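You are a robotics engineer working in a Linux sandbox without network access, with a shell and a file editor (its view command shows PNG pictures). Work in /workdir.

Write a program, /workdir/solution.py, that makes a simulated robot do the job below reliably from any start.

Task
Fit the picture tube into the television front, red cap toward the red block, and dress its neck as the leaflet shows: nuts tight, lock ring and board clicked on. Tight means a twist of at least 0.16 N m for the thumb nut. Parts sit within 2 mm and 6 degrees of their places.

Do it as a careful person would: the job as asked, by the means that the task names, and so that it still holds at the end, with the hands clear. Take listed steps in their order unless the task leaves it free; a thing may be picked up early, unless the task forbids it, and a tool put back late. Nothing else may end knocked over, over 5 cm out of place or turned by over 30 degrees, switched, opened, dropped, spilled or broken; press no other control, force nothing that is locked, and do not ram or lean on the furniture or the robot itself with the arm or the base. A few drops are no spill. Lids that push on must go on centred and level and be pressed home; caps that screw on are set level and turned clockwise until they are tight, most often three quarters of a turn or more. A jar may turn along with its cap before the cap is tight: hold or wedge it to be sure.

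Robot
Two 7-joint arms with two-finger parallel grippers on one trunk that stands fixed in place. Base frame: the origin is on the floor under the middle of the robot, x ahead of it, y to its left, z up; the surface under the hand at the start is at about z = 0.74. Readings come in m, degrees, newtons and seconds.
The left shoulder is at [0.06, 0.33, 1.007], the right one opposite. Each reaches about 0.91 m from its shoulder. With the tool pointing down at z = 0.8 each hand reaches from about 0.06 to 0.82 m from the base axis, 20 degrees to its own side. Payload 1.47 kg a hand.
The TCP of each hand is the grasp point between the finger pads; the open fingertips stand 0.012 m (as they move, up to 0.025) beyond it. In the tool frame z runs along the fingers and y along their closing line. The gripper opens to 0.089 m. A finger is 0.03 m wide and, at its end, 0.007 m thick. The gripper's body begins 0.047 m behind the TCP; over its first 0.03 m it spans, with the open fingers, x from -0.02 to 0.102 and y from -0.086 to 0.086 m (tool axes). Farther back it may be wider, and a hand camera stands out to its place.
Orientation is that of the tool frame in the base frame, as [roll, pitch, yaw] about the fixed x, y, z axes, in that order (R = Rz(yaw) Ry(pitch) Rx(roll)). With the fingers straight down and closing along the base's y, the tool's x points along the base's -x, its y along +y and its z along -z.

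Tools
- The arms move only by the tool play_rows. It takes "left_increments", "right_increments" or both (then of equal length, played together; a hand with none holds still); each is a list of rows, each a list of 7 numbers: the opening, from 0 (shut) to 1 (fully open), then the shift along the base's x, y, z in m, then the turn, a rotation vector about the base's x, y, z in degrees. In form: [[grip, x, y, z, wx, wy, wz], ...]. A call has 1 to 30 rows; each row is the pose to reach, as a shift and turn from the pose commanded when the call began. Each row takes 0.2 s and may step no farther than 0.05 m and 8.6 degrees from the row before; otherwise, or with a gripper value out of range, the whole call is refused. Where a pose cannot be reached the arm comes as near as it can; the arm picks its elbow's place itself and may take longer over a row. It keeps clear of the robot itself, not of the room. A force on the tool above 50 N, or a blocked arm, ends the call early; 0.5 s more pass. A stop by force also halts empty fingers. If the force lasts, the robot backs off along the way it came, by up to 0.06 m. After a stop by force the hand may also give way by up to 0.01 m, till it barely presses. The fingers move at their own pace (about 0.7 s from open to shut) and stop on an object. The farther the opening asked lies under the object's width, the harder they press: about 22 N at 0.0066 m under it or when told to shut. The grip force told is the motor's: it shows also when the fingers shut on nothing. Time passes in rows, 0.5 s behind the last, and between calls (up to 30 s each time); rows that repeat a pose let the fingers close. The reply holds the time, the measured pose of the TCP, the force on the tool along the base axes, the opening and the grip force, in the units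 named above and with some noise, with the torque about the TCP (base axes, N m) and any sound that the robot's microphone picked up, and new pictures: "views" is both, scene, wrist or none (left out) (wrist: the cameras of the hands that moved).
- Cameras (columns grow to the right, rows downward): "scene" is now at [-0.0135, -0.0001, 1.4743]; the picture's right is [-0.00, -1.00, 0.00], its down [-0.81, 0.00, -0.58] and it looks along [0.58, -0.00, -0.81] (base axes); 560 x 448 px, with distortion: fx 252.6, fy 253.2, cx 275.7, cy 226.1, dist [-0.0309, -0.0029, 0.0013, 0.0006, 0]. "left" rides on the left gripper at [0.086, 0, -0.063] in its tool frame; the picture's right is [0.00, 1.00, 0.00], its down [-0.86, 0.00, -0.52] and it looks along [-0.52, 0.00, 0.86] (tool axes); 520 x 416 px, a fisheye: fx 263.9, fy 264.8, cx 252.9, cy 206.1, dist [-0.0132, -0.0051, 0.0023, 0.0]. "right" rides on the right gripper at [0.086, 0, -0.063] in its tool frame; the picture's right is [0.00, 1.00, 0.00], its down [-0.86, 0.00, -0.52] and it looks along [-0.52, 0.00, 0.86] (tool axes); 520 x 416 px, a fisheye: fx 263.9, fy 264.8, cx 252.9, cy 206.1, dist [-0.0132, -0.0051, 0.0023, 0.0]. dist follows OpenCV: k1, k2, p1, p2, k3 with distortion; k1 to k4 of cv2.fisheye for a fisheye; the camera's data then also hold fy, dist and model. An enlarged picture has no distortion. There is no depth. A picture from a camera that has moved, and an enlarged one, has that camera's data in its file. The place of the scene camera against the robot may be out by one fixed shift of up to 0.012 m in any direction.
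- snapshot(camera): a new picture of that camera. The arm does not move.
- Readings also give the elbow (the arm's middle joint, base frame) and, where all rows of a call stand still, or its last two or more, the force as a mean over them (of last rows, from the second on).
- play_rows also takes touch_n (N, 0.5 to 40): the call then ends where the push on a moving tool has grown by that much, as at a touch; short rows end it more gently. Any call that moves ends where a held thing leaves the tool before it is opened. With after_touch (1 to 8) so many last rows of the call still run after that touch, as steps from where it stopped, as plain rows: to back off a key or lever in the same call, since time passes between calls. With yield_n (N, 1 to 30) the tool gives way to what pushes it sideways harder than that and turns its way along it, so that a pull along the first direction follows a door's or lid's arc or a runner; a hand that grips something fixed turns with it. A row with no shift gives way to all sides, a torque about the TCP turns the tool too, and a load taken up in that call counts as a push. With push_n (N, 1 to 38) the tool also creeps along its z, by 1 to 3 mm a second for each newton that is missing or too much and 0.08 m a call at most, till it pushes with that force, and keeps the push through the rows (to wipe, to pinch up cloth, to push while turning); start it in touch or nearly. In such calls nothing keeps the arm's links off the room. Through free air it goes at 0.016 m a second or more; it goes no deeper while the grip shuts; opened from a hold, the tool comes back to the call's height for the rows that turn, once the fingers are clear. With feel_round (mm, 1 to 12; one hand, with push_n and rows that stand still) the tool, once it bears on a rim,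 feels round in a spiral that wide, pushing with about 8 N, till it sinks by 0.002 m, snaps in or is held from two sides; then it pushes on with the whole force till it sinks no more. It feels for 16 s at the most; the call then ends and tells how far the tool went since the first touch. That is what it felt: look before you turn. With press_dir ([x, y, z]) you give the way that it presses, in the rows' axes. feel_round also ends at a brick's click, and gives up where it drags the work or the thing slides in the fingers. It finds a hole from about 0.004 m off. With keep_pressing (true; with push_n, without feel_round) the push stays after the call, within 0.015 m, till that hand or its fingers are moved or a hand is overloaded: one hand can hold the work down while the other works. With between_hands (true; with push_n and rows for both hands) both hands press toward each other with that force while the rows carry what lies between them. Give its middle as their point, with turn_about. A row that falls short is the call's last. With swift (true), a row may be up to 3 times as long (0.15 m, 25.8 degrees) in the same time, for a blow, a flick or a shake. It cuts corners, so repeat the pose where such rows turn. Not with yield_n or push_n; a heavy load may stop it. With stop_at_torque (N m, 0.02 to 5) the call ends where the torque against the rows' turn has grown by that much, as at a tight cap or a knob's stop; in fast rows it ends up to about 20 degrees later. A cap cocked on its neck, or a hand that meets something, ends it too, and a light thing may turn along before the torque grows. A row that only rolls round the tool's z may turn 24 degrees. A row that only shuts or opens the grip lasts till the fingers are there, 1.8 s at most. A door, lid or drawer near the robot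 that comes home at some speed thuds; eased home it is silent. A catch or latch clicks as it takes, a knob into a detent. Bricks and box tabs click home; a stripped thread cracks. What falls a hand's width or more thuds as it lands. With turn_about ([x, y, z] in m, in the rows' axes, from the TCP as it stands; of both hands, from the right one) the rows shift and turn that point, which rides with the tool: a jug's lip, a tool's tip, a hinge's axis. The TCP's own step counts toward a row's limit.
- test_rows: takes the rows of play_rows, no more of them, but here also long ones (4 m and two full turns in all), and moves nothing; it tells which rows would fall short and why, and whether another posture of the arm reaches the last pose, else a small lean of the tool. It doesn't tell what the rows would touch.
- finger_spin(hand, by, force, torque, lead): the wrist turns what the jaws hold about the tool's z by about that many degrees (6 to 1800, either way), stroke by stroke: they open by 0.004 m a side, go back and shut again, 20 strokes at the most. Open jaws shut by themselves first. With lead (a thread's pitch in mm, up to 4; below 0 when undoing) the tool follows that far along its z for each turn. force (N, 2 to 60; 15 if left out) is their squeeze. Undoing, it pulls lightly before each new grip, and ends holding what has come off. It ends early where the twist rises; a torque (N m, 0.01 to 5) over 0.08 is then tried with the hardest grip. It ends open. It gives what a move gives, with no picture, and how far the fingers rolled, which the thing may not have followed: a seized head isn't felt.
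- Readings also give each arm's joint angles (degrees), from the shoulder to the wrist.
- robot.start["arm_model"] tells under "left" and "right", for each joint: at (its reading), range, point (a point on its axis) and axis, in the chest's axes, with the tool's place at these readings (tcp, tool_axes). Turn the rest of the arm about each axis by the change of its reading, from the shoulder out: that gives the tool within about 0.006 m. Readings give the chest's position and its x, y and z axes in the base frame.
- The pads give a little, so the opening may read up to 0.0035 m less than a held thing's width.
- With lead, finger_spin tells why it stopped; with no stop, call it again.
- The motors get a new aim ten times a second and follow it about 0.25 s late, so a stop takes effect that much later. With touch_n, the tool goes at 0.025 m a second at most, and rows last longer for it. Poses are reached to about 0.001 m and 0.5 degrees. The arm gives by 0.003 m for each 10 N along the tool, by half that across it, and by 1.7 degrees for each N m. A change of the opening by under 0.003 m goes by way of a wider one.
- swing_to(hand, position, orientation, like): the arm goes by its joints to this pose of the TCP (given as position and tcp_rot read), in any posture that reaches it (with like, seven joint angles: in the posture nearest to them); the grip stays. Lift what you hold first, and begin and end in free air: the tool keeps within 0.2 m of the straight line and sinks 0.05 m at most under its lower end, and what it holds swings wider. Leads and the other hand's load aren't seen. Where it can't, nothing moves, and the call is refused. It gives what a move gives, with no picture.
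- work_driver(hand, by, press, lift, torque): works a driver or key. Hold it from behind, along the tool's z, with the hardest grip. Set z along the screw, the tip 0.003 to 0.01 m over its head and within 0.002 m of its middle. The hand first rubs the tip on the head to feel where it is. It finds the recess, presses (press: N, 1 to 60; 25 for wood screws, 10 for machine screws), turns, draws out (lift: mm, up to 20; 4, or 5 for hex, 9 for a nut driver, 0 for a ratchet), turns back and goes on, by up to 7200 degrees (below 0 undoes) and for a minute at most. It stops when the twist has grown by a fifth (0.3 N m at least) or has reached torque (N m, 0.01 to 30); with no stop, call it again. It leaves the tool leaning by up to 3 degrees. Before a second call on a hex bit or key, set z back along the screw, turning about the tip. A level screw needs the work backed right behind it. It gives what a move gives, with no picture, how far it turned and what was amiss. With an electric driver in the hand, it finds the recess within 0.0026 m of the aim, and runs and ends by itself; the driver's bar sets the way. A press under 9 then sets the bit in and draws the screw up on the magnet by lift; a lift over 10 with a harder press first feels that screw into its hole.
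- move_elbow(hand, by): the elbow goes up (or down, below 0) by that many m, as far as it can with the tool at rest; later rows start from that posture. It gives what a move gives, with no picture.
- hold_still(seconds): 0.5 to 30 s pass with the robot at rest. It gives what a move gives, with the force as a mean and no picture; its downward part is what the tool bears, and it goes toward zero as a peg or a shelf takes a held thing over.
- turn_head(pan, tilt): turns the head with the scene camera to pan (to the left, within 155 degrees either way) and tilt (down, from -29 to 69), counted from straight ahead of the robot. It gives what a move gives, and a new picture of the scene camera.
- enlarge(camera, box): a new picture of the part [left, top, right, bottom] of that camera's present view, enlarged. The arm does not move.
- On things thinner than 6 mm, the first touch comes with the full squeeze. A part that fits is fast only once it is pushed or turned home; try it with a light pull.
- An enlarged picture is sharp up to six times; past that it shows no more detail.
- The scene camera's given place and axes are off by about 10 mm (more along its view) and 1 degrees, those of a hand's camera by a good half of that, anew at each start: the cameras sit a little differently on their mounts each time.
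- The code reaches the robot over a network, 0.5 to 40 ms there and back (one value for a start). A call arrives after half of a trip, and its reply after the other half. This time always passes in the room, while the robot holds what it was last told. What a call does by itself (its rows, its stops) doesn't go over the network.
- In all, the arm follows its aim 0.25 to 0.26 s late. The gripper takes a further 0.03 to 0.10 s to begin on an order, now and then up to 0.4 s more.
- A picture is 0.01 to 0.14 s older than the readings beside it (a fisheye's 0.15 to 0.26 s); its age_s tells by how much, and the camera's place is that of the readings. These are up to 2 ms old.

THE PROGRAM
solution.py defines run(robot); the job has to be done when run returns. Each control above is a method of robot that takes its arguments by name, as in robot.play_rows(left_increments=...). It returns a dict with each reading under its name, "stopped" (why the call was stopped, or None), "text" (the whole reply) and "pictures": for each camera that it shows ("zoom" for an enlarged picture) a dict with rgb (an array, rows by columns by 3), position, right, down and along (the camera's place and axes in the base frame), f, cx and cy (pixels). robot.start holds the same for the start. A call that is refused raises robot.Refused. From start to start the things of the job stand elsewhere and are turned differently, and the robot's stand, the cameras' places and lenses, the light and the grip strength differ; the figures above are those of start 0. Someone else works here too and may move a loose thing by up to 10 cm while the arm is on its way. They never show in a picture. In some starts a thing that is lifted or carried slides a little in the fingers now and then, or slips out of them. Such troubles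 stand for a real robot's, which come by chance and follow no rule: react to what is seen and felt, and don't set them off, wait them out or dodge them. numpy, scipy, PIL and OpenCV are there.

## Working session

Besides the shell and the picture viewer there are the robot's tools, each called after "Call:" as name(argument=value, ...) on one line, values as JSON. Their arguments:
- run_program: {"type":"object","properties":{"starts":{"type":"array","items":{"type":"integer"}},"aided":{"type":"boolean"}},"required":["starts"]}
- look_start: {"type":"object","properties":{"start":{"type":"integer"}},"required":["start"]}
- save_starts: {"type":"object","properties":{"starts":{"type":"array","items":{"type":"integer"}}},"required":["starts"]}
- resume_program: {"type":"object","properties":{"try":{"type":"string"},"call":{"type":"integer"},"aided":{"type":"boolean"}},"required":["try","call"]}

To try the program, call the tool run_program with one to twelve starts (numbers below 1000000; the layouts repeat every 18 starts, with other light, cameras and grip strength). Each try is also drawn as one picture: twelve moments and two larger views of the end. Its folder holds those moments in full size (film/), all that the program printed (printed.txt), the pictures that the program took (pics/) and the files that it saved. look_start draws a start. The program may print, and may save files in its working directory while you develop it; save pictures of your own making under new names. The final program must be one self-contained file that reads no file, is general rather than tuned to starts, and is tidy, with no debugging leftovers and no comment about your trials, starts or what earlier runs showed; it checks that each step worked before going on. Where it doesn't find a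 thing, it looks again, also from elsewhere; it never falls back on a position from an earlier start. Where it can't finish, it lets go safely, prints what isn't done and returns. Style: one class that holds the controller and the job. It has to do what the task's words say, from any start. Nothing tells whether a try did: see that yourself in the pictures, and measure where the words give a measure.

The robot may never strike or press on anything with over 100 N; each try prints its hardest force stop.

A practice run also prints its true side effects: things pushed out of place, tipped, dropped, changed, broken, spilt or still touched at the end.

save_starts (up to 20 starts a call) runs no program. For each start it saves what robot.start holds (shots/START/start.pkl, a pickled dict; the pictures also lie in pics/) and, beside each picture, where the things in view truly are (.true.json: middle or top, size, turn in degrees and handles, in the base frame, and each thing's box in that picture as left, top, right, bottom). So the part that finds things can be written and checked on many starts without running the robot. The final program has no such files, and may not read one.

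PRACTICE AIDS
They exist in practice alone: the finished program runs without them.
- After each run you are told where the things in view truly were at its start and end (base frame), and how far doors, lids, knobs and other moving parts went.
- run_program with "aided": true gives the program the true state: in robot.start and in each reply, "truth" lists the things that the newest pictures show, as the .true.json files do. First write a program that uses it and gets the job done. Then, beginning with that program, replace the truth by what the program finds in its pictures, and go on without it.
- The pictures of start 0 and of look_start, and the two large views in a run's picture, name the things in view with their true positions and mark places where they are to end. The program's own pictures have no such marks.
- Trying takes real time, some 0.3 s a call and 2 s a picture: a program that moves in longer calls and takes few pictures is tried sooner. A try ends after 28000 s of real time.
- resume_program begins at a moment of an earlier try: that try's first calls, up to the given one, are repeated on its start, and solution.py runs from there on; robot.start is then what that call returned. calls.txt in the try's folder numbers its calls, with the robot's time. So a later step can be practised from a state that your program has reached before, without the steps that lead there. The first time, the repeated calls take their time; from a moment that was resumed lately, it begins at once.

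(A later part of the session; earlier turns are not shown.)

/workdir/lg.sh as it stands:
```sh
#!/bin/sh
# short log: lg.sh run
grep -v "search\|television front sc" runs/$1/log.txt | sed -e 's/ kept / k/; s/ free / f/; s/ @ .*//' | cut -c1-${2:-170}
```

View /workdir/runs/029_start83/film.png

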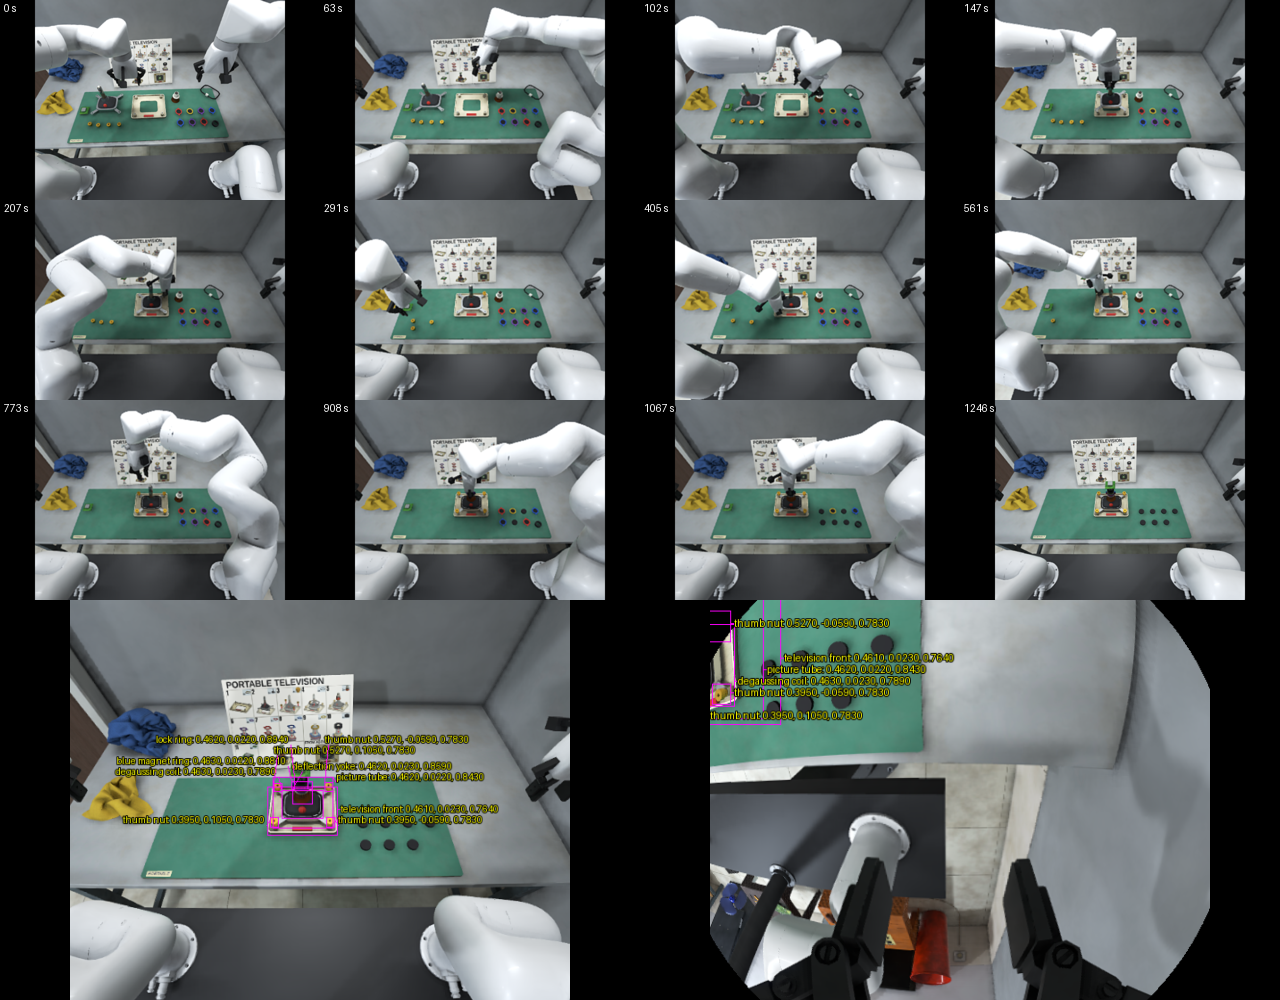

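```bash
cd /workdir && for s in 83 86 81; do echo "== $s"; ./lg.sh 029_start$s 200 | sed -n '/===== lock/,$p'; done; grep -n "touch_n': 12" -A3 runs/029_start83/moves.txt | cut -c1-260;  grep -n "touch_n': 12" -A3 runs/029_start86/moves.txt | cut -c1-260
```

```text
== 83
1154.8 ===== lock ring (0, 0, 140)
1154.8 plan lock ring right cost 0.06 tw 41>49 lean 0  0.1s
1160.4   see#88 lock ring sc 1.46 k(-2.00 11.66 0.00 y0.0 t0.0) 0.91 f(-0.13 -0.01 -0.10 y-0.0 t0.4) 0.91 
1160.4 plan lock ring right cost 0.05 tw 39>49 lean 0  0.1s
1174.3   elbow right [ 27 -28 -43 167 -32  38 -16] > [  2 -23 -14 168  -9  34 -32] 
1180.1   see#89 lock ring sc 1.28 k(-0.25 -0.89 -0.00 y0.0 t0.0) 0.72 f(0.83 0.51 0.76 y0.0 t0.4) 0.82 
1180.1   load change (-0.25 -0.89 -0.00 y-0.0 t0.0) w 35.0 F 27.6
1193.4   insert lock ring left -0.55 drop 0.0 clicked True F [1.1, -3.0, 8.6]
1197.2   see#91 lock ring sc 1.17 k(0.15 0.02 0.00 y-0.0 t0.0) 0.77 f(0.57 0.34 0.47 y-0.0 t1.3) 0.85 
1197.2   PLACED (0.15 0.02 0.00 y-0.0 t0.0)
1197.2 ===== board (0, 0, 180)
1197.2 plan board left cost 0.63 tw -15>-52 lean 0  0.0s
1208.5   see#92 board sc 1.24 k(-4.49 -12.83 0.00 y0.3 t0.0) 0.83 f(0.13 -0.05 0.06 y0.1 t0.5) 0.81 
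1208.5 plan board left cost 0.11 tw -13>38 lean 0  0.0s
1226.4   see#93 board sc 1.03 k(0.20 -0.33 -0.00 y0.2 t0.0) 0.83 f(0.01 -0.18 0.84 y0.1 t3.2) 0.75 
1226.4   load change (0.20 -0.33 -0.00 y0.2 t0.0) w 25.9 F 28.1
1236.1   !! left n17 {'touch_n': 16.0} at 463.2 22.1 967.0 y0.2 t0.2 err [ 0.2 -0.4  7.4] F [-6.4, 3.6, 11.6] M [0.04, 0.15, 0.04] w 25.9 J 30 8 8 108 -1 65 38 snap   []
1236.1   insert board left -0.15 drop 0.0 clicked True F [-6.4, 3.6, 11.6]
1239.6   see#95 board sc 1.31 k(0.23 0.29 0.00 y0.2 t0.0) 0.91 f(-0.01 0.16 -0.03 y0.1 t1.2) 0.75 
1239.6   PLACED (0.23 0.29 0.00 y0.2 t0.0)
1246.3 end; cpu 158
== 86
1104.9 ===== lock ring (0, 0, 140)
1104.9 plan lock ring right cost 0.06 tw 30>17 lean 0  0.1s
1111.0   see#75 lock ring sc 1.66 k(-3.17 6.96 0.00 y0.0 t0.0) 0.91 f(0.18 0.08 0.32 y0.0 t0.1) 0.93 
1111.0 plan lock ring right cost 0.03 tw 28>17 lean 0  0.1s
1128.0   see#76 lock ring sc 1.44 k(-0.91 -0.60 -0.00 y-0.0 t0.0) 0.51 f(0.80 0.57 1.21 y0.0 t0.3) 0.94 FREE
1128.0   load change (-0.11 -0.03 1.21 y0.0 t0.3) w 36.3 F 21.6
1140.3   insert lock ring left -0.22 drop 0.0 clicked True F [-2.7, -2.8, 9.3]
1144.2   see#78 lock ring sc 1.09 k(-0.07 -0.02 0.00 y0.0 t0.0) 0.90 f(0.15 0.10 0.35 y-0.0 t0.0) 0.92 
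1144.2   PLACED (-0.07 -0.02 0.00 y0.0 t0.0)
1144.2 ===== board (0, 0, 180)
1144.2 plan board left cost 0.62 tw -21>28 lean 0  0.0s
1156.4   see#79 board sc 1.40 k(17.17 -2.98 0.00 y-0.1 t0.0) 0.85 f(0.42 -0.63 -0.56 y0.2 t2.3) 0.78 
1156.4 plan board left cost 0.10 tw -19>28 lean 0  0.0s
1175.4   see#80 board sc 1.16 k(-0.01 -0.07 0.00 y-0.0 t0.0) 0.86 f(0.01 0.00 0.68 y0.0 t2.6) 0.80 
1175.4   load change (-0.01 -0.07 0.00 y-0.0 t0.0) w 26.1 F 21.6
1185.5   !! left n17 {'touch_n': 16.0} at 510.7 74.7 967.0 y-1.3 t0.3 err [0.4 0.3 7.1] F [-1.6, 1.8, 11.3] M [0.14, 0.14, 0.02] w 26.1 J 24 9 6 106 -1 65 29 snap   []
1185.5   insert board left -0.52 drop 0.0 clicked True F [-1.6, 1.8, 11.3]
1189.0   see#82 board sc 1.46 k(-0.37 0.85 0.00 y-0.0 t0.0) 0.98 f(0.15 -0.29 -0.60 y0.0 t1.0) 0.74 
1189.0   PLACED (-0.37 0.85 0.00 y-0.0 t0.0)
1194.1 end; cpu 138
== 81
1086.8 ===== lock ring (0, 0, 140)
1086.8 plan lock ring right cost 0.06 tw 42>49 lean 0  0.1s
1092.2   see#72 lock ring sc 0.84 k(-23.26 1.84 0.00 y0.0 t0.0) 0.05 f(3.62 2.66 2.95 y-0.1 t9.2) 0.05 
1094.6   elbow right [ 41 -27 -59 161 -38  39 -13] > [ 26 -20 -42 163 -24  34 -24] 
1113.8   TRI#73 lock ring 0.90 288.0 -363.0 747.4 y167.7 t1.4 slant 1 low -0.4
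1113.8 plan lock ring right cost 0.16 tw 56>49 lean 0  0.3s
1121.8   see#76 lock ring sc 1.31 k(-0.14 -0.39 0.00 y0.0 t0.0) 0.96 f(0.18 0.29 -0.44 y-0.0 t0.1) 0.95 
1121.8 plan lock ring right cost 0.07 tw 56>49 lean 0  0.2s
1133.8   elbow right [ 13 -35 -28 174 -25  40 -38] > [ 11 -35 -26 174 -23  40 -39] 
1139.6   see#77 lock ring sc 1.39 k(0.43 0.99 -0.00 y0.0 t0.0) 0.57 f(-0.08 -0.85 0.78 y-0.1 t1.9) 0.83 
1139.6   load change (0.43 0.99 -0.00 y-0.0 t0.0) w 37.8 F 27.8
1152.3   !! right n34 {'touch_n': 12.0} at 465.2 16.9 913.6 y89.6 t0.1 err [-0.  -0.4  4.7] F [-1.2, -1.1, -0.2] M [-0.04, -0.21, 0.03] w 37.5 J 38 15 3 107 -1 58 -48 snap stopped in row 30 (right han
1152.3   insert lock ring left -1.55 drop 0.0 clicked True F [-1.2, -1.1, -0.2]
1155.3   see#79 lock ring sc 1.15 k(-0.07 -0.23 0.00 y-0.0 t0.0) 0.86 f(-0.30 -0.50 0.45 y-0.2 t1.1) 0.90 
1155.3   PLACED (-0.07 -0.23 0.00 y-0.0 t0.0)
1155.3 ===== board (0, 0, 180)
1155.3 plan board left cost 0.64 tw -14>37 lean 0  0.0s
1166.8   see#80 board sc 1.40 k(10.21 2.90 0.00 y0.1 t0.0) 0.91 f(0.00 0.36 0.43 y-0.1 t0.4) 0.99 
1166.8 plan board left cost 0.11 tw -12>37 lean 0  0.0s
1184.1   see#81 board sc 1.10 k(0.05 1.16 -0.00 y-0.0 t0.0) 0.66 f(-0.03 -0.82 0.94 y0.0 t2.5) 0.70 FREE
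1184.1   load change (0.01 0.35 0.94 y-0.0 t2.5) w 26.1 F 27.7
1194.0   !! left n17 {'touch_n': 16.0} at 463.6 15.7 968.2 y-0.2 t2.6 err [0.2 0.2 8. ] F [-3.4, 4.4, 12.5] M [0.13, 0.36, -0.05] w 26.1 J 38 6 1 110 -2 62 39 snap   []
1194.0   insert board left 0.42 drop 0.0 clicked True F [-3.4, 4.4, 12.5]
1197.7   see#83 board sc 1.48 k(-0.11 0.21 0.00 y0.2 t0.0) 0.83 f(-0.05 -0.09 -0.29 y-0.0 t1.0) 0.88 
1197.7   PLACED (-0.11 0.21 0.00 y0.2 t0.0)
1204.5 end; cpu 139
413:1193.4 right n33 {'touch_n': 12.0} at 462.1 21.5 913.7 y90.0 t0.3 err [-0.1 -1.1  5.7] F [1.1, -3.0, 8.6] M [-0.2, 0.14, 0.06] w 35.0 J 30 15 13 107 -4 58 -46  
414-1194.7 right n1  at 462.1 21.5 913.5 y90.1 t0.1 err [-0.1 -1.1  5.5] F [0.1, 0.8, 0.0] M [-0.03, 0.03, 0.01] w 53.7 J 30 15 13 107 -4 58 -46  
415-1197.2 right n10  at 460.8 23.1 971.1 y90.1 t0.1 err [-1.4  0.5 -0.6] F [0.4, -1.2, 0.9] M [-0.03, 0.01, -0.05] w 53.7 J 29 12 13 101 -3 67 -46  
416-1204.2 right n22  at 298.3 -472.7 1069.5 y0.3 t0.2 err [-1.7 -2.7 -0.5] F [-0.2, 1.1, 0.5] M [0.0, -0.01, -0.01] w 53.7 J -7 -42 -16 134 -11 87 -19  
401:1140.3 right n33 {'touch_n': 12.0} at 511.9 75.5 911.9 y58.9 t0.6 err [0.3 0.5 6. ] F [-2.7, -2.8, 9.3] M [-0.11, 0.03, -0.08] w 35.9 J 24 31 24 87 -13 64 -9  
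402-1141.7 right n1  at 512.0 75.5 911.7 y58.8 t0.6 err [0.4 0.5 5.8] F [-0.4, 0.0, 0.7] M [0.02, 0.02, 0.01] w 54.0 J 24 31 24 87 -13 64 -9  
403-1144.2 right n10  at 511.9 74.6 969.5 y58.8 t0.6 err [ 0.3 -0.4 -0.1] F [-0.1, -0.6, -0.1] M [0.0, 0.0, 0.03] w 54.0 J 24 28 24 81 -12 73 -10  
404-1151.8 right n25  at 301.8 -468.9 1069.4 y0.5 t0.2 err [ 1.8  1.1 -0.6] F [-0.5, 0.2, 0.4] M [0.0, -0.01, -0.01] w 54.0 J -11 -41 -13 134 -8 86 -20  
```

```bash
cd /workdir && ls runs | tr '\n' ' '; echo; for d in runs/*/; do if [ -f $d/log.txt ]; then awk -v d=$d '/=====/{k=$0} /!!/ && /left the|leaves|no longer|slipp/ {print d, k, " :: ", substr($0,1,130)}' $d/log.txt; fi; done | cut -c1-240; grep -h '!!' runs/*/log.txt | sed -e 's/.* J [-0-9 ]*//' | cut -c1-90 | sed -e 's/[0-9.]\+/N/g' | sort | uniq -c | sort -rn | head -20
```

```text
003_start5 004_start5 005_start5 006_start3 007_start3 008_start3 009_start3 010_start3 011_start3 012_start3 013_start3 014_start3 015_start0 015_start1 015_start10 015_start12 015_start13 015_start15 015_start16 015_start2 015_start4 015_start6 015_start7 015_start8 016_start3 017_start3 018_start18 018_start21 018_start22 018_start26 018_start28 018_start31 019_start4 020_start43 020_start46 021_start48 021_start51 021_start52 021_start64 022_start6 022_start9 023_start12 023_start3 024_start0 024_start17 025_start17 026_start73 026_start74 026_start77 026_start78 027_start5 027_start6 028_start2 028_start5 029_start81 029_start83 029_start86 029_start89 
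runs/018_start31/  466.8 ===== thumb nut (-82.0, 66.0, 32)  ::   483.8   !! left n14  at 547.7 232.2 824.1 y64.4 t0.3 err [-27.6  19.8   0.6] F [-1.0, -0.2, -0.3] M [0.1, -0.04, 0.0] w 0.0 J7 70
runs/021_start52/  114.9 ===== picture tube (0, 0, 4)  ::   137.9   !! left n16  at 461.6 170.0 957.8 y-27.7 t0.1 err [ 9.  69.3 20. ] F [0.1, -0.4, 0.2] M [0.12, -0.02, 0.0] w 0.0 J7 -43  
runs/021_start52/  716.2 ===== thumb nut (82.0, -66.0, 32)  ::   769.1   !! left n10  at 320.3 347.7 810.6 y-13.0 t0.3 err [ 0.8  1.4 -3.5] F [0.3, 0.6, 0.0] M [0.0, -0.03, -0.02] w 0.2 J7 -48  
runs/021_start52/ 1490.2 ===== board (0, 0, 180)  ::  1519.7   !! left n33  at 421.0 303.1 1006.6 y25.8 t0.6 err [-32.2 200.8  19.5] F [0.5, -0.9, 0.0] M [0.0, -0.03, -0.03] w 0.0 J7 1
runs/021_start64/  468.8 ===== thumb nut (-82.0, 66.0, 32)  ::   486.4   !! left n14  at 652.6 175.9 822.4 y32.4 t0.4 err [-30.   27.1  -0.5] F [-1.0, -1.8, -0.8] M [0.18, 0.0, 0.0] w 0.1 J7 33 
runs/026_start78/  821.1 ===== purple ring (0, 0, 118)  ::   901.1   !! right n37 {'touch_n': 4.0} at 514.1 60.4 895.9 y89.6 t0.3 err [-0.7 -0.8  0.9] F [-1.0, -0.5, -1.1] M [0.02, 0.0, -0.0
runs/027_start6/  373.7 ===== thumb nut (-82.0, -66.0, 32)  ::   441.2   !! left n13  at 395.0 370.6 832.5 y-9.6 t4.5 err [  8.3 -45.4  21.8] F [1.3, 1.4, 0.1] M [-0.08, 0.03, -0.02] w 0.1 J -1 
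      8 snap   []
      3 stopped in row N (right hand): the force on the tool passed its limit at N N (the readin
      3   N   !! right nN  at N N N yN tN err [ N -N  -N] F [N, N
      2 N   !! right nN  at N -N N yN tN err [ N N  -N] F [-N, 
      2 N   !! left nN {'touch_n': N} at N N N y-N tN err [-N -N  N
      2  N   !! right nN  at N -N N yN tN err [N N -N] F [N, -N
      2  N   !! right nN  at N -N N yN tN err [N N -N] F [-N, 
      2  N   !! right nN  at N -N N yN tN err [N  N -N] F [-N, N
      2  N   !! right nN  at N -N N yN tN err [-N -N  N] F [-N, -N
      2  N   !! right nN  at N -N N yN tN err [-N  N   N] F [-N,
      2  N   !! right nN  at N -N N yN tN err [ -N -N   N] F [-N
      2   N   !! right nN  at N N N yN tN err [ N -N  -N] F [N, -N
      1 the arm fell short the arm fell short []
      1 the arm fell short the arm fell short ['right hand out of reach, approached as far as the 
      1 the arm fell short the arm fell short ['left hand out of reach, approached as far as the a
      1 stopped in row N (right hand): the held thing left the tool; the commanded pose is now the
      1 stopped in row N (left hand): the held thing left the tool; the commanded pose is now the 
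      1 snap stopped in row N (right hand): the force on the tool changed by as much as was asked
      1 snap stopped in row N (left hand): the force on the tool changed by as much as was asked;
      1 N   !! right nN {'touch_n': N} at N N N yN tN err [-N   N   N
```

```bash
cd /workdir && for d in runs/01[5-9]*/ runs/02[0169]*/; do if [ -f $d/log.txt ]; then awk -v d=$d '/=====/{k=$3" "$4} /!!/ && !/snap/ {s=$0; sub(/F \[.*\] w/,"w",s); print d, k, " :: ", substr(s,1,210)}' $d/log.txt; fi; done | cut -c6-250; echo; grep -c "load change" runs/02[0169]*/log.txt | tr '\n' ' '; grep -h "load change" runs/01[589]*/log.txt runs/02[0169]*/log.txt | awk '{gsub(/[()yt]/," "); if ($4*$4+$5*$5+$6*$6>9 || $8>6) print}' | head -40
```

```text
018_start22/   ::    54.6   !! right n21  at 548.5 113.5 979.9 y61.2 t17.4 err [ 45.5 -54.2  -0.2] w 88.9 J7 -16  the arm fell short
018_start26/   ::    54.9   !! right n21  at 508.0 139.2 988.7 y75.2 t15.1 err [ 42.2 -55.2  -0.6] w 88.6 J7 -24  the arm fell short
018_start26/   ::    80.2   !! right n21  at 512.2 136.6 988.9 y71.3 t16.2 err [ 46.5 -57.8  -0.6] w 88.6 J7 -20  the arm fell short
018_start26/   ::   105.3   !! right n22  at 510.4 138.1 988.4 y73.4 t15.3 err [ 44.6 -56.3  -0.9] w 88.6 J7 -22  the arm fell short
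018_start28/   ::    51.5   !! right n21  at 627.5 9.5 977.7 y49.7 t17.3 err [ 32.6 -59.6  -0.1] w 88.8 J7 -20  the arm fell short
018_start31/   ::    53.0   !! right n22  at 523.3 131.3 975.8 y74.8 t14.6 err [ 39.9 -55.3  -0.5] w 88.9 J7 -25  the arm fell short
018_start31/ thumb nut  ::   483.8   !! left n14  at 547.7 232.2 824.1 y64.4 t0.3 err [-27.6  19.8   0.6] w 0.0 J7 70  stopped in row 11 (left hand): the held thing left the tool; the commanded pose is now the measured one
018_start31/ coil (0,  ::   986.2   !! right n38  at 458.9 168.2 1019.8 y16.2 t8.4 err [ 171.  -112.8  220.6] w 18.0 J7 36  the arm fell short
018_start31/ coil (0,  ::   991.3   !! right n24  at 462.3 169.2 891.0 y15.9 t4.0 err [ 3.5  0.7 78. ] w 34.3 J7 35  stopped in row 18 (right hand): the force on the tool passed its limit at 73 N (the readings are from after th
018_start31/ coil (0,  ::   995.0   !! right n20  at 462.5 171.2 891.6 y14.9 t6.7 err [ 3.8  2.6 78.6] w 36.8 J7 36  stopped in row 16 (right hand): the force on the tool passed its limit at 70 N (the readings are from after th
019_start4/   ::    20.4   !! right n21  at 551.8 109.5 979.1 y60.8 t17.3 err [ 48.6 -58.3  -0.9] w 88.9 J7 -19  the arm fell short
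021_start52/ picture tube  ::   137.9   !! left n16  at 461.6 170.0 957.8 y-27.7 t0.1 err [ 9.  69.3 20. ] w 0.0 J7 -43  stopped in row 10 (left hand): the held thing left the tool; the commanded pose is now the measured one stopped in row 1
021_start52/ thumb nut  ::   769.1   !! left n10  at 320.3 347.7 810.6 y-13.0 t0.3 err [ 0.8  1.4 -3.5] w 0.2 J7 -48  stopped in row 9 (left hand): the held thing left the tool; the commanded pose is now the measured one stopped in row 9 
021_start52/ board (0,  ::  1519.7   !! left n33  at 421.0 303.1 1006.6 y25.8 t0.6 err [-32.2 200.8  19.5] w 0.0 J7 16 thud stopped in row 20 (left hand): the held thing left the tool; the commanded pose is now the measured one stopped in
021_start64/ thumb nut  ::   486.4   !! left n14  at 652.6 175.9 822.4 y32.4 t0.4 err [-30.   27.1  -0.5] w 0.1 J7 33  stopped in row 11 (left hand): the held thing left the tool; the commanded pose is now the measured one stopped in row 
026_start78/ purple ring  ::   901.1   !! right n37 {'touch_n': 4.0} at 514.1 60.4 895.9 y89.6 t0.3 err [-0.7 -0.8  0.9] w 28.0 J 54 30 -16 90 9 62 -54  stopped in row 6 (right hand): the held thing left the tool; the commanded pose is now 
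026_start78/ purple ring  ::   907.2   !! right n31  at 368.5 59.2 819.9 y-0.2 t0.1 err [ 1.2  1.1 23.4] w 27.4 J 71 18 -20 121 9 42 45  stopped in row 28 (right hand): the force on the tool passed its limit at 50 N (the readings are from a
026_start78/ purple ring  ::   909.9   !! right n12  at 368.9 57.9 819.0 y44.6 t0.3 err [ 1.7  0.1 22.5] w 27.4 J 64 17 -12 122 5 41 3  stopped in row 11 (right hand): the force on the tool passed its limit at 52 N (the readings are from af
026_start78/ purple ring  ::   912.9   !! right n12  at 369.2 56.9 816.8 y90.2 t1.3 err [ 1.8 -0.6 20.3] w 27.8 J 55 17 -4 123 3 40 -42  the arm fell short the arm fell short []
026_start78/ purple ring  ::  1025.2   !! right n22 {'touch_n': 3.0} at 341.0 93.2 795.7 y-89.7 t59.0 err [-2.7 -1.8 28.6] w 44.6 J 69 84 -7 20 -19 130 150  the arm fell short the arm fell short ['right hand out of reach, approached as far 

runs/020_start43/log.txt:22 runs/020_start46/log.txt:5 runs/021_start48/log.txt:19 runs/021_start51/log.txt:12 runs/021_start52/log.txt:24 runs/021_start64/log.txt:5 runs/026_start73/log.txt:18 runs/026_start74/log.txt:18 runs/026_start77/log.txt:19 runs/026_start78/log.txt:14 runs/029_start81/log.txt:18 runs/029_start83/log.txt:21 runs/029_start86/log.txt:17 runs/029_start89/log.txt:18  890.8   load change  0.44 7.96 0.10  -0.4  3.1  w 18.3 F 28.3
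 894.3   load change  0.26 -7.35 -0.26  0.4  3.3  w 18.3 F 28.1
1410.7   load change  0.23 0.02 2.60  -0.0  7.9  w 40.7 F 28.4
1070.9   load change  -0.03 -0.38 1.58  0.3  6.2  w 40.8 F 21.7
 772.8   load change  -2.11 4.22 8.23  -2.1  4.0  w 18.4 F 23.9
 813.3   load change  0.61 0.90 -3.47  0.9  3.9  w 17.7 F 23.8
 861.8   load change  3.59 3.37 -2.83  -0.0  1.6  w 27.2 F 26.4
 547.3   load change  -1.95 0.06 -3.87  -9.7  2.5  w 21.6 F 25.0
1083.6   load change  0.99 -0.06 3.69  2.9  9.9  w 40.3 F 28.3
1123.6   load change  1.26 2.09 1.83  0.3  10.1  w 36.0 F 27.9
```

Call:
run_program(starts=[90,93,94,97,98,100])

```text
start 90: the program ran to its end; ended at 1304 s after 555 calls; force stops 0; side effects: none; picture: runs/030_start90/film.png
truly, at the start (base frame, m): television front middle [0.448, 0.053, 0.764], turned 86.0 degrees; picture tube middle [0.477, 0.294, 0.839], turned -89.0 degrees; degaussing coil middle [0.567, -0.338, 0.755], turned -153.0 degrees; deflection yoke middle [0.517, -0.2, 0.781], turned 149.0 degrees; purple magnet ring middle [0.338, -0.223, 0.756], turned 1.0 degrees; purple magnet ring middle [0.413, -0.292, 0.756], turned 1.0 degrees; red magnet ring middle [0.412, -0.152, 0.756], turned 1.0 degrees; red magnet ring middle [0.338, -0.293, 0.756], turned 1.0 degrees; blue magnet ring middle [0.414, -0.362, 0.756], turned 1.0 degrees; blue magnet ring middle [0.337, -0.153, 0.756], turned 1.0 degrees; spacer ring middle [0.413, -0.222, 0.756], turned -89.0 degrees; thumb nut middle [0.349, 0.373, 0.757], turned 25.0 degrees; thumb nut middle [0.332, 0.322, 0.757], turned -89.0 degrees; thumb nut middle [0.333, 0.262, 0.757], turned -89.0 degrees; thumb nut middle [0.333, 0.202, 0.757], turned -89.0 degrees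; lock ring middle [0.329, -0.374, 0.753], turned 170.0 degrees
truly, at the end (base frame, m): television front middle [0.448, 0.052, 0.764], turned 86.0 degrees; picture tube middle [0.447, 0.052, 0.843], turned 86.0 degrees; degaussing coil middle [0.447, 0.053, 0.789], turned 86.0 degrees; deflection yoke middle [0.447, 0.052, 0.859], turned 171.0 degrees; purple magnet ring middle [0.447, 0.052, 0.866], turned 86.0 degrees; purple magnet ring middle [0.447, 0.052, 0.869], turned 86.0 degrees; red magnet ring middle [0.447, 0.052, 0.875], turned 86.0 degrees; red magnet ring middle [0.447, 0.052, 0.872], turned 86.0 degrees; blue magnet ring middle [0.447, 0.052, 0.878], turned 86.0 degrees; blue magnet ring middle [0.447, 0.052, 0.881], turned 86.0 degrees; spacer ring middle [0.447, 0.052, 0.884], turned -76.0 degrees; thumb nut middle [0.376, -0.025, 0.783], turned -45.0 degrees; thumb nut middle [0.52, 0.129, 0.783], turned -70.0 degrees; thumb nut middle [0.508, -0.034, 0.783], turned -127.0 degrees; thumb nut middle [0.388, 0.139, 0.783], turned -127.0 degrees; lock ring middle [0.447, 0.052, 0.894], turned -134.0 degrees

start 93: the program ran to its end; ended at 1341 s after 573 calls; force stops 0; side effects: none; picture: runs/030_start93/film.png
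truly, at the start (base frame, m): television front middle [0.465, 0.015, 0.764], turned -90.0 degrees; picture tube middle [0.485, 0.275, 0.839], turned -90.0 degrees; degaussing coil middle [0.567, -0.4, 0.755], turned 65.0 degrees; deflection yoke middle [0.535, -0.2, 0.781], turned -90.0 degrees; purple magnet ring middle [0.34, -0.24, 0.756], turned 0.0 degrees; purple magnet ring middle [0.415, -0.31, 0.756], turned 0.0 degrees; red magnet ring middle [0.415, -0.17, 0.756], turned 0.0 degrees; red magnet ring middle [0.34, -0.31, 0.756], turned 0.0 degrees; blue magnet ring middle [0.415, -0.38, 0.756], turned 0.0 degrees; blue magnet ring middle [0.34, -0.17, 0.756], turned 0.0 degrees; spacer ring middle [0.415, -0.24, 0.756], turned -90.0 degrees; thumb nut middle [0.34, 0.365, 0.757], turned -90.0 degrees; thumb nut middle [0.34, 0.305, 0.757], turned -90.0 degrees; thumb nut middle [0.34, 0.245, 0.757], turned -90.0 degrees; thumb nut middle [0.352, 0.183, 0.757], turned -63.0 degrees; lock ring middle [0.34, -0.38, 0.753], turned -90.0 degrees
truly, at the end (base frame, m): television front middle [0.465, 0.014, 0.764], turned -90.0 degrees; picture tube middle [0.466, 0.014, 0.843], turned -90.0 degrees; degaussing coil middle [0.468, 0.014, 0.789], turned -90.0 degrees; deflection yoke middle [0.466, 0.015, 0.859], turned -65.0 degrees; purple magnet ring middle [0.466, 0.015, 0.866], turned 89.0 degrees; purple magnet ring middle [0.466, 0.015, 0.869], turned 89.0 degrees; red magnet ring middle [0.465, 0.015, 0.875], turned 91.0 degrees; red magnet ring middle [0.465, 0.015, 0.872], turned 89.0 degrees; blue magnet ring middle [0.466, 0.015, 0.881], turned 92.0 degrees; blue magnet ring middle [0.465, 0.015, 0.878], turned 91.0 degrees; spacer ring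 middle [0.466, 0.015, 0.884], turned -70.0 degrees; thumb nut middle [0.399, -0.068, 0.783], turned 175.0 degrees; thumb nut middle [0.531, -0.068, 0.783], turned -101.0 degrees; thumb nut middle [0.399, 0.096, 0.783], turned -151.0 degrees; thumb nut middle [0.531, 0.096, 0.783], turned -101.0 degrees; lock ring middle [0.466, 0.014, 0.894], turned -22.0 degrees

start 94: the program ran to its end; ended at 1241 s after 530 calls; force stops 0; side effects: none; picture: runs/030_start94/film.png
truly, at the start (base frame, m): television front middle [0.515, 0.173, 0.764], turned -90.0 degrees; picture tube middle [0.534, 0.433, 0.839], turned -90.0 degrees; degaussing coil middle [0.613, -0.198, 0.755], turned -123.0 degrees; deflection yoke middle [0.561, -0.058, 0.781], turned 45.0 degrees; purple magnet ring middle [0.391, -0.082, 0.756], turned 0.0 degrees; purple magnet ring middle [0.466, -0.152, 0.756], turned 0.0 degrees; red magnet ring middle [0.465, -0.012, 0.756], turned 0.0 degrees; red magnet ring middle [0.391, -0.152, 0.756], turned 0.0 degrees; blue magnet ring middle [0.466, -0.222, 0.756], turned 0.0 degrees; blue magnet ring middle [0.39, -0.012, 0.756], turned 0.0 degrees; spacer ring middle [0.466, -0.082, 0.756], turned -90.0 degrees; thumb nut middle [0.388, 0.523, 0.757], turned -90.0 degrees; thumb nut middle [0.388, 0.463, 0.757], turned -90.0 degrees; thumb nut middle [0.389, 0.403, 0.757], turned -90.0 degrees; thumb nut middle [0.389, 0.343, 0.757], turned -90.0 degrees; lock ring middle [0.391, -0.222, 0.753], turned -90.0 degrees
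truly, at the end (base frame, m): television front middle [0.515, 0.175, 0.764], turned -90.0 degrees; picture tube middle [0.516, 0.175, 0.843], turned -90.0 degrees; degaussing coil middle [0.518, 0.175, 0.789], turned -91.0 degrees; deflection yoke middle [0.516, 0.174, 0.859], turned 74.0 degrees; purple magnet ring middle [0.516, 0.175, 0.869], turned -90.0 degrees; purple magnet ring middle [0.516, 0.174, 0.866], turned -91.0 degrees; red magnet ring middle [0.516, 0.175, 0.872], turned -90.0 degrees; red magnet ring middle [0.516, 0.175, 0.875], turned -90.0 degrees; blue magnet ring middle [0.517, 0.174, 0.881], turned -91.0 degrees; blue magnet ring middle [0.516, 0.174, 0.878], turned -90.0 degrees; spacer ring middle [0.516, 0.174, 0.884], turned -47.0 degrees; thumb nut middle [0.449, 0.093, 0.783], turned 166.0 degrees; thumb nut middle [0.581, 0.257, 0.783], turned -157.0 degrees; thumb nut middle [0.449, 0.257, 0.783], turned -156.0 degrees; thumb nut middle [0.581, 0.093, 0.783], turned -157.0 degrees; lock ring middle [0.516, 0.175, 0.894], turned -60.0 degrees

start 97: the program ran to its end; ended at 1173 s after 498 calls; force stops 0; side effects: none; picture: runs/030_start97/film.png
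truly, at the start (base frame, m): television front middle [0.465, 0.015, 0.764], turned -90.0 degrees; picture tube middle [0.488, 0.29, 0.839], turned -175.0 degrees; degaussing coil middle [0.595, -0.313, 0.755], turned -84.0 degrees; deflection yoke middle [0.3, -0.072, 0.781], turned 29.0 degrees; purple magnet ring middle [0.34, -0.24, 0.756], turned 0.0 degrees; purple magnet ring middle [0.415, -0.31, 0.756], turned 0.0 degrees; red magnet ring middle [0.415, -0.17, 0.756], turned 0.0 degrees; red magnet ring middle [0.34, -0.31, 0.756], turned 0.0 degrees; blue magnet ring middle [0.415, -0.38, 0.756], turned 0.0 degrees; blue magnet ring middle [0.34, -0.17, 0.756], turned 0.0 degrees; spacer ring middle [0.415, -0.24, 0.756], turned -90.0 degrees; thumb nut middle [0.356, 0.38, 0.757], turned -27.0 degrees; thumb nut middle [0.339, 0.288, 0.757], turned -135.0 degrees; thumb nut middle [0.34, 0.245, 0.757], turned -90.0 degrees; thumb nut middle [0.34, 0.185, 0.757], turned -90.0 degrees; lock ring middle [0.34, -0.38, 0.753], turned -90.0 degrees
truly, at the end (base frame, m): television front middle [0.465, 0.015, 0.764], turned -90.0 degrees; picture tube middle [0.466, 0.016, 0.843], turned -91.0 degrees; degaussing coil middle [0.467, 0.016, 0.789], turned -91.0 degrees; deflection yoke middle [0.465, 0.016, 0.859], turned 29.0 degrees; purple magnet ring middle [0.465, 0.016, 0.869], turned 90.0 degrees; purple magnet ring middle [0.466, 0.016, 0.866], turned 90.0 degrees; red magnet ring middle [0.465, 0.015, 0.872], turned 90.0 degrees; red magnet ring middle [0.465, 0.016, 0.875], turned 90.0 degrees; blue magnet ring middle [0.465, 0.016, 0.878], turned 90.0 degrees; blue magnet ring middle [0.466, 0.016, 0.881], turned 89.0 degrees; spacer ring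 middle [0.465, 0.016, 0.884], turned -65.0 degrees; thumb nut middle [0.399, -0.066, 0.783], turned -169.0 degrees; thumb nut middle [0.4, 0.098, 0.783], turned -169.0 degrees; thumb nut middle [0.531, -0.067, 0.783], turned -96.0 degrees; thumb nut middle [0.532, 0.097, 0.783], turned -95.0 degrees; lock ring middle [0.466, 0.016, 0.894], turned -30.0 degrees

start 98: the program ran to its end; ended at 1838 s after 769 calls; force stops 0; side effects: none; picture: runs/030_start98/film.png
truly, at the start (base frame, m): television front middle [0.465, 0.166, 0.764], turned -90.0 degrees; picture tube middle [0.484, 0.426, 0.839], turned -90.0 degrees; degaussing coil middle [0.536, -0.114, 0.755], turned -9.0 degrees; deflection yoke middle [0.522, -0.314, 0.777], turned 128.0 degrees; purple magnet ring middle [0.34, -0.09, 0.756], turned 0.0 degrees; purple magnet ring middle [0.415, -0.159, 0.756], turned 0.0 degrees; red magnet ring middle [0.415, -0.019, 0.756], turned 0.0 degrees; red magnet ring middle [0.34, -0.16, 0.756], turned 0.0 degrees; blue magnet ring middle [0.416, -0.229, 0.756], turned 0.0 degrees; blue magnet ring middle [0.34, -0.02, 0.756], turned 0.0 degrees; spacer ring middle [0.415, -0.089, 0.756], turned -90.0 degrees; thumb nut middle [0.339, 0.515, 0.757], turned -90.0 degrees; thumb nut middle [0.351, 0.466, 0.757], turned -40.0 degrees; thumb nut middle [0.332, 0.408, 0.757], turned 76.0 degrees; thumb nut middle [0.339, 0.335, 0.757], turned -90.0 degrees; lock ring middle [0.328, -0.229, 0.753], turned -168.0 degrees
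truly, at the end (base frame, m): television front middle [0.464, 0.165, 0.764], turned -90.0 degrees; picture tube middle [0.463, 0.165, 0.843], turned -90.0 degrees; degaussing coil middle [0.465, 0.166, 0.789], turned -90.0 degrees; deflection yoke middle [0.463, 0.166, 0.859], turned -142.0 degrees; purple magnet ring middle [0.462, 0.166, 0.866], turned 90.0 degrees; purple magnet ring middle [0.462, 0.166, 0.869], turned -90.0 degrees; red magnet ring middle [0.462, 0.166, 0.872], turned 90.0 degrees; red magnet ring middle [0.462, 0.166, 0.875], turned 90.0 degrees; blue magnet ring middle [0.463, 0.166, 0.878], turned 91.0 degrees; blue magnet ring middle [0.463, 0.166, 0.881], turned 91.0 degrees; spacer ring middle [0.463, 0.166, 0.884], turned -96.0 degrees; thumb nut middle [0.398, 0.083, 0.783], turned 171.0 degrees; thumb nut middle [0.529, 0.248, 0.783], turned -128.0 degrees; thumb nut middle [0.397, 0.247, 0.783], turned 26.0 degrees; thumb nut middle [0.53, 0.084, 0.783], turned -160.0 degrees; lock ring middle [0.463, 0.165, 0.894], turned -144.0 degrees

start 100: the program ran to its end; ended at 1290 s after 537 calls; force stops 0; side effects: none; picture: runs/030_start100/film.png
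truly, at the start (base frame, m): television front middle [0.615, 0.065, 0.764], turned -90.0 degrees; picture tube middle [0.635, 0.325, 0.839], turned -90.0 degrees; degaussing coil middle [0.77, -0.288, 0.754], turned 115.0 degrees; deflection yoke middle [0.684, -0.1, 0.781], turned 124.0 degrees; purple magnet ring middle [0.49, -0.19, 0.756], turned 0.0 degrees; purple magnet ring middle [0.565, -0.26, 0.756], turned 0.0 degrees; red magnet ring middle [0.565, -0.12, 0.756], turned 0.0 degrees; red magnet ring middle [0.49, -0.26, 0.756], turned 0.0 degrees; blue magnet ring middle [0.565, -0.33, 0.756], turned 0.0 degrees; blue magnet ring middle [0.49, -0.12, 0.756], turned 0.0 degrees; spacer ring middle [0.565, -0.19, 0.756], turned -90.0 degrees; thumb nut middle [0.49, 0.415, 0.757], turned -90.0 degrees; thumb nut middle [0.49, 0.355, 0.757], turned -90.0 degrees; thumb nut middle [0.474, 0.3, 0.757], turned -30.0 degrees; thumb nut middle [0.49, 0.235, 0.757], turned -90.0 degrees; lock ring middle [0.49, -0.33, 0.753], turned -90.0 degrees
truly, at the end (base frame, m): television front middle [0.614, 0.065, 0.764], turned -90.0 degrees; picture tube middle [0.614, 0.064, 0.843], turned -90.0 degrees; degaussing coil middle [0.616, 0.065, 0.789], turned -91.0 degrees; deflection yoke middle [0.614, 0.064, 0.859], turned 127.0 degrees; purple magnet ring middle [0.614, 0.064, 0.866], turned -90.0 degrees; purple magnet ring middle [0.614, 0.064, 0.869], turned 90.0 degrees; red magnet ring middle [0.614, 0.063, 0.872], turned -91.0 degrees; red magnet ring middle [0.613, 0.064, 0.875], turned 91.0 degrees; blue magnet ring middle [0.614, 0.064, 0.881], turned 90.0 degrees; blue magnet ring middle [0.613, 0.064, 0.878], turned -90.0 degrees; spacer ring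 middle [0.614, 0.063, 0.884], turned -99.0 degrees; thumb nut middle [0.547, -0.017, 0.783], turned -155.0 degrees; thumb nut middle [0.548, 0.147, 0.783], turned -120.0 degrees; thumb nut middle [0.679, -0.018, 0.783], turned -95.0 degrees; thumb nut middle [0.68, 0.146, 0.783], turned -127.0 degrees; lock ring middle [0.614, 0.064, 0.894], turned -52.0 degrees
```

```bash
cd /workdir; for s in 90 93 94 97 98 100; do echo "== $s"; cat runs/030_start$s/printed.txt | head -5; ./lg.sh 030_start$s 400 | grep -E '!!|TRI#|set_down|righting|NONE|RELAY|end;|insert (lock|board)' | grep -v ' snap ' | sed -e 's/F \[.*\] w/w/' | cut -c1-200; ./lg.sh 030_start$s | grep tighten | awk '{printf "%s ", $NF} END {print ""}';  ./lg.sh 030_start$s | grep PLACED | tail -1; done
```

```text
== 90
 795.9   !! right n22  at 493.3 -114.6 1038.7 y68.6 t0.2 err [  45.8 -167.4   20.4] w 0.0 J 15 1 11 104 0 75 -42 thud stopped in row 14 (right hand): the held thing left the tool; the commanded pose i
 795.9   set_down w 0.0
 836.6   set_down w 28.5
1247.8   insert lock ring left 0.72 drop 0.0 clicked True F [0.6, -0.4, 0.8]
1295.2   insert board left -0.17 drop 0.0 clicked True F [-3.6, 0.2, 11.8]
1303.7 end; cpu 193
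2183:0.26 2201:0.25 2210:0.41 2201:0.29 
1298.7   PLACED (-0.51 0.15 0.00 y-0.2 t0.0)
== 93
 606.2   !! left n10  at 339.3 365.4 814.8 y-15.2 t0.2 err [-0.7  0.3  0.8] w 0.0 J -3 -20 -5 166 -3 35 -20  stopped in row 10 (left hand): the held thing left the tool; the commanded pose is now the 
 733.7 plan coil right cost 3.72 tw -18>40 lean 0 RELAY 287.6 1.4 746.7 y180.0 t0.0 3.2s
 747.5 plan coil right cost 3.48 tw -19>40 lean 0 RELAY 287.6 1.4 746.7 y180.0 t0.0 3.2s
 774.4   set_down w 17.9
1277.3   insert lock ring left 0.60 drop 0.0 clicked True F [-3.9, -2.3, 10.3]
1330.0   insert board left -0.15 drop 0.0 clicked True F [-7.7, 3.8, 10.8]
1340.5 end; cpu 184
2246:0.00 2201:0.29 2192:0.24 2174:0.28 
1333.7   PLACED (0.18 0.09 0.00 y-0.6 t0.0)
== 94
 653.0 plan coil right cost 5.71 tw 135>83 lean 0 RELAY 337.4 114.8 747.0 y-135.0 t0.0 3.3s
 669.7 plan coil right cost 5.38 tw 138>82 lean 0 RELAY 337.4 139.8 747.0 y-135.0 t0.0 3.4s
 689.6   set_down w 17.7
1163.6   insert lock ring left -0.08 drop 0.0 clicked True F [-4.7, 3.2, 11.4]
1189.6   !! left n25  at 493.4 574.5 967.9 y0.2 t0.6 err [-23.3 400.1 -20.1] w 0.3 J -14 5 -16 111 2 64 -30  stopped in row 8 (left hand): the held thing left the tool; the commanded pose is now the m
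1189.6   set_down w 0.3
1232.7   insert board left 0.10 drop 0.0 clicked True F [-0.9, -0.9, 11.9]
1241.2 end; cpu 166
2210:0.34 2183:0.31 2201:0.27 2201:0.36 
1236.6   PLACED (0.18 0.51 0.00 y-0.0 t0.0)
== 97
 649.5 plan coil right cost 11.50 tw 2>-11 lean 8 RELAY 293.1 32.6 746.8 y-45.0 t0.0 3.4s
1119.8   insert lock ring left 0.21 drop 0.0 clicked True F [-0.9, -0.3, 0.8]
1162.4   insert board left 0.31 drop 0.0 clicked True F [-0.6, 2.1, 10.8]
1172.8 end; cpu 166
2192:0.29 2156:0.25 2174:0.25 2219:0.31 
1165.9   PLACED (0.00 0.65 0.00 y0.1 t0.0)
== 98
 756.2   TRI#38 yoke 0.99 510.0 -335.9 801.8 y158.6 t48.7 slant 131 low -0.3
 756.2   righting ('right', 'cost 16.5', '533.2 -298.2 778.8 y60.0 t0.0', 'tw 56', 'w 28.8', 'end -41') 0.1s
 793.5   TRI#41 yoke 0.99 513.3 -346.9 798.2 y179.4 t53.6 slant 126 low -0.1
 793.5   righting ('right', 'cost 17.1', '533.7 -299.5 778.7 y70.0 t15.0', 'tw 66', 'w 29.3', 'end -21') 0.2s
 834.2   TRI#44 yoke 0.99 509.4 -348.9 794.3 y171.6 t57.8 slant 122 low -0.6
 834.2   righting ('right', 'cost 17.4', '537.0 -312.3 778.4 y50.0 t15.0', 'tw 48', 'w 29.1', 'end -47') 0.3s
 878.2   TRI#47 yoke 1.00 493.4 -335.8 774.4 y-77.0 t89.4 slant 89 low -0.9
 878.2   righting ('right', 'cost 9.2', '554.8 -321.1 790.5 y10.0 t15.0', 'tw 9', 'w 29.5', 'end -62') 0.4s
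 922.1   TRI#50 yoke 1.00 502.4 -347.0 790.7 y-39.9 t62.3 slant 118 low -0.2
 922.1   righting ('right', 'cost 16.4', '542.7 -313.8 779.3 y40.0 t0.0', 'tw 38', 'w 28.5', 'end -28') 0.2s
 963.2   TRI#53 yoke 1.00 492.3 -332.8 767.6 y-63.2 t79.6 slant 80 low -7.2
 963.2   righting ('right', 'cost 11.6', '554.0 -325.5 793.7 y10.0 t15.0', 'tw 9', 'w 29.4', 'end -62') 0.5s
1013.2   TRI#56 yoke 1.00 540.3 -335.1 774.8 y-112.8 t79.0 slant 79 low -0.0
1013.2   righting ('left', 'cost 6.3', '474.6 -332.3 799.8 y170.0 t30.0', 'tw -132', 'w 30.7', 'end -49') 0.2s
1072.5   TRI#59 yoke 1.00 498.3 -354.6 807.1 y140.7 t40.3 slant 140 low -0.3
1072.5   righting ('right', 'cost 16.9', '513.1 -319.4 778.2 y70.0 t0.0', 'tw 69', 'w 28.9', 'end -50') 0.2s
1092.9   set_down w 24.9
1120.4   TRI#62 yoke 0.91 483.1 -213.1 773.7 y21.4 t80.8 slant 99 low -2.0
1120.4   righting ('right', 'cost 11.0', '456.5 -160.1 782.1 y120.0 t30.0', 'tw 97', 'w 29.4', 'end -62') 0.6s
1158.9   TRI#65 yoke 0.98 492.1 -217.4 774.9 y-160.7 t79.8 slant 100 low -1.4
1158.9   righting ('right', 'cost 13.1', '471.0 -162.2 782.4 y110.0 t30.0', 'tw 88', 'w 28.6', 'end -62') 0.9s
1200.2   TRI#68 yoke 0.99 498.5 -224.5 774.5 y-162.5 t80.7 slant 99 low -1.2
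1200.2   righting ('right', 'cost 16.1', '471.3 -167.9 780.9 y120.0 t30.0', 'tw 98', 'w 29.8', 'end -62') 0.4s
1214.5   !! right n3  at 470.8 -164.8 798.2 y120.0 t30.1 err [-0.5  3.2  5.1] w 0.1 J -17 24 53 130 -62 58 -41  stopped in row 3 (right hand): the held thing left the tool; the commanded pose is now t
1239.5   TRI#71 yoke 0.98 495.8 -235.1 774.8 y-173.0 t78.4 slant 102 low -2.4
1239.5   righting ('right', 'cost 10.5', '482.7 -170.6 776.8 y100.0 t30.0', 'tw 79', 'w 28.9', 'end -62') 0.4s
1261.4   set_down w 27.9
1281.6   !! right n21  at 395.9 -338.3 1071.8 y-31.6 t0.3 err [ 95.9 131.7   1.8] w 44.2 J -98 60 132 122 -41 103 74  stopped in row 15 (right hand): the arm was blocked (forearm on something outside)
1408.5   TRI#83 purple ring 0.97 409.2 -159.3 754.6 y179.1 t16.8 slant 17 low -0.4
1408.5   righting ('left', 'cost 3.6', '405.3 -157.3 776.2 y-30.0 t0.0', 'tw 25', 'w 40.9', 'end 14') 2.1s
1438.2   set_down w 37.9
1476.7   TRI#86 purple ring 0.96 416.7 -157.4 755.1 y68.5 t2.3 slant 2 low 6.9
1783.9   insert lock ring left -0.04 drop 0.0 clicked True F [-3.0, -2.8, 7.9]
1828.9   insert board left 0.20 drop 0.0 clicked True F [-3.8, 2.5, 14.2]
1838.2 end; cpu 230
2219:0.21 2183:0.31 2219:0.31 2246:0.25 
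1832.4   PLACED (0.08 0.22 0.00 y-0.3 t0.0)
== 100
 648.7 plan coil right cost 8.27 tw 27>54 lean 0 RELAY 448.9 14.6 746.8 y180.0 t0.0 3.7s
 665.1 plan coil right cost 8.89 tw 24>54 lean 0 RELAY 448.9 14.6 746.8 y180.0 t0.0 3.6s
 691.8   set_down w 18.1
1234.5   insert lock ring left -0.10 drop 0.0 clicked True F [-2.3, -0.7, 7.8]
1279.0   insert board left -0.01 drop 0.0 clicked True F [-4.1, 3.6, 10.6]
1289.6 end; cpu 173
2174:0.27 2192:0.29 2219:0.27 2219:0.25 
1282.9   PLACED (-0.20 0.04 0.00 y0.4 t0.0)
```

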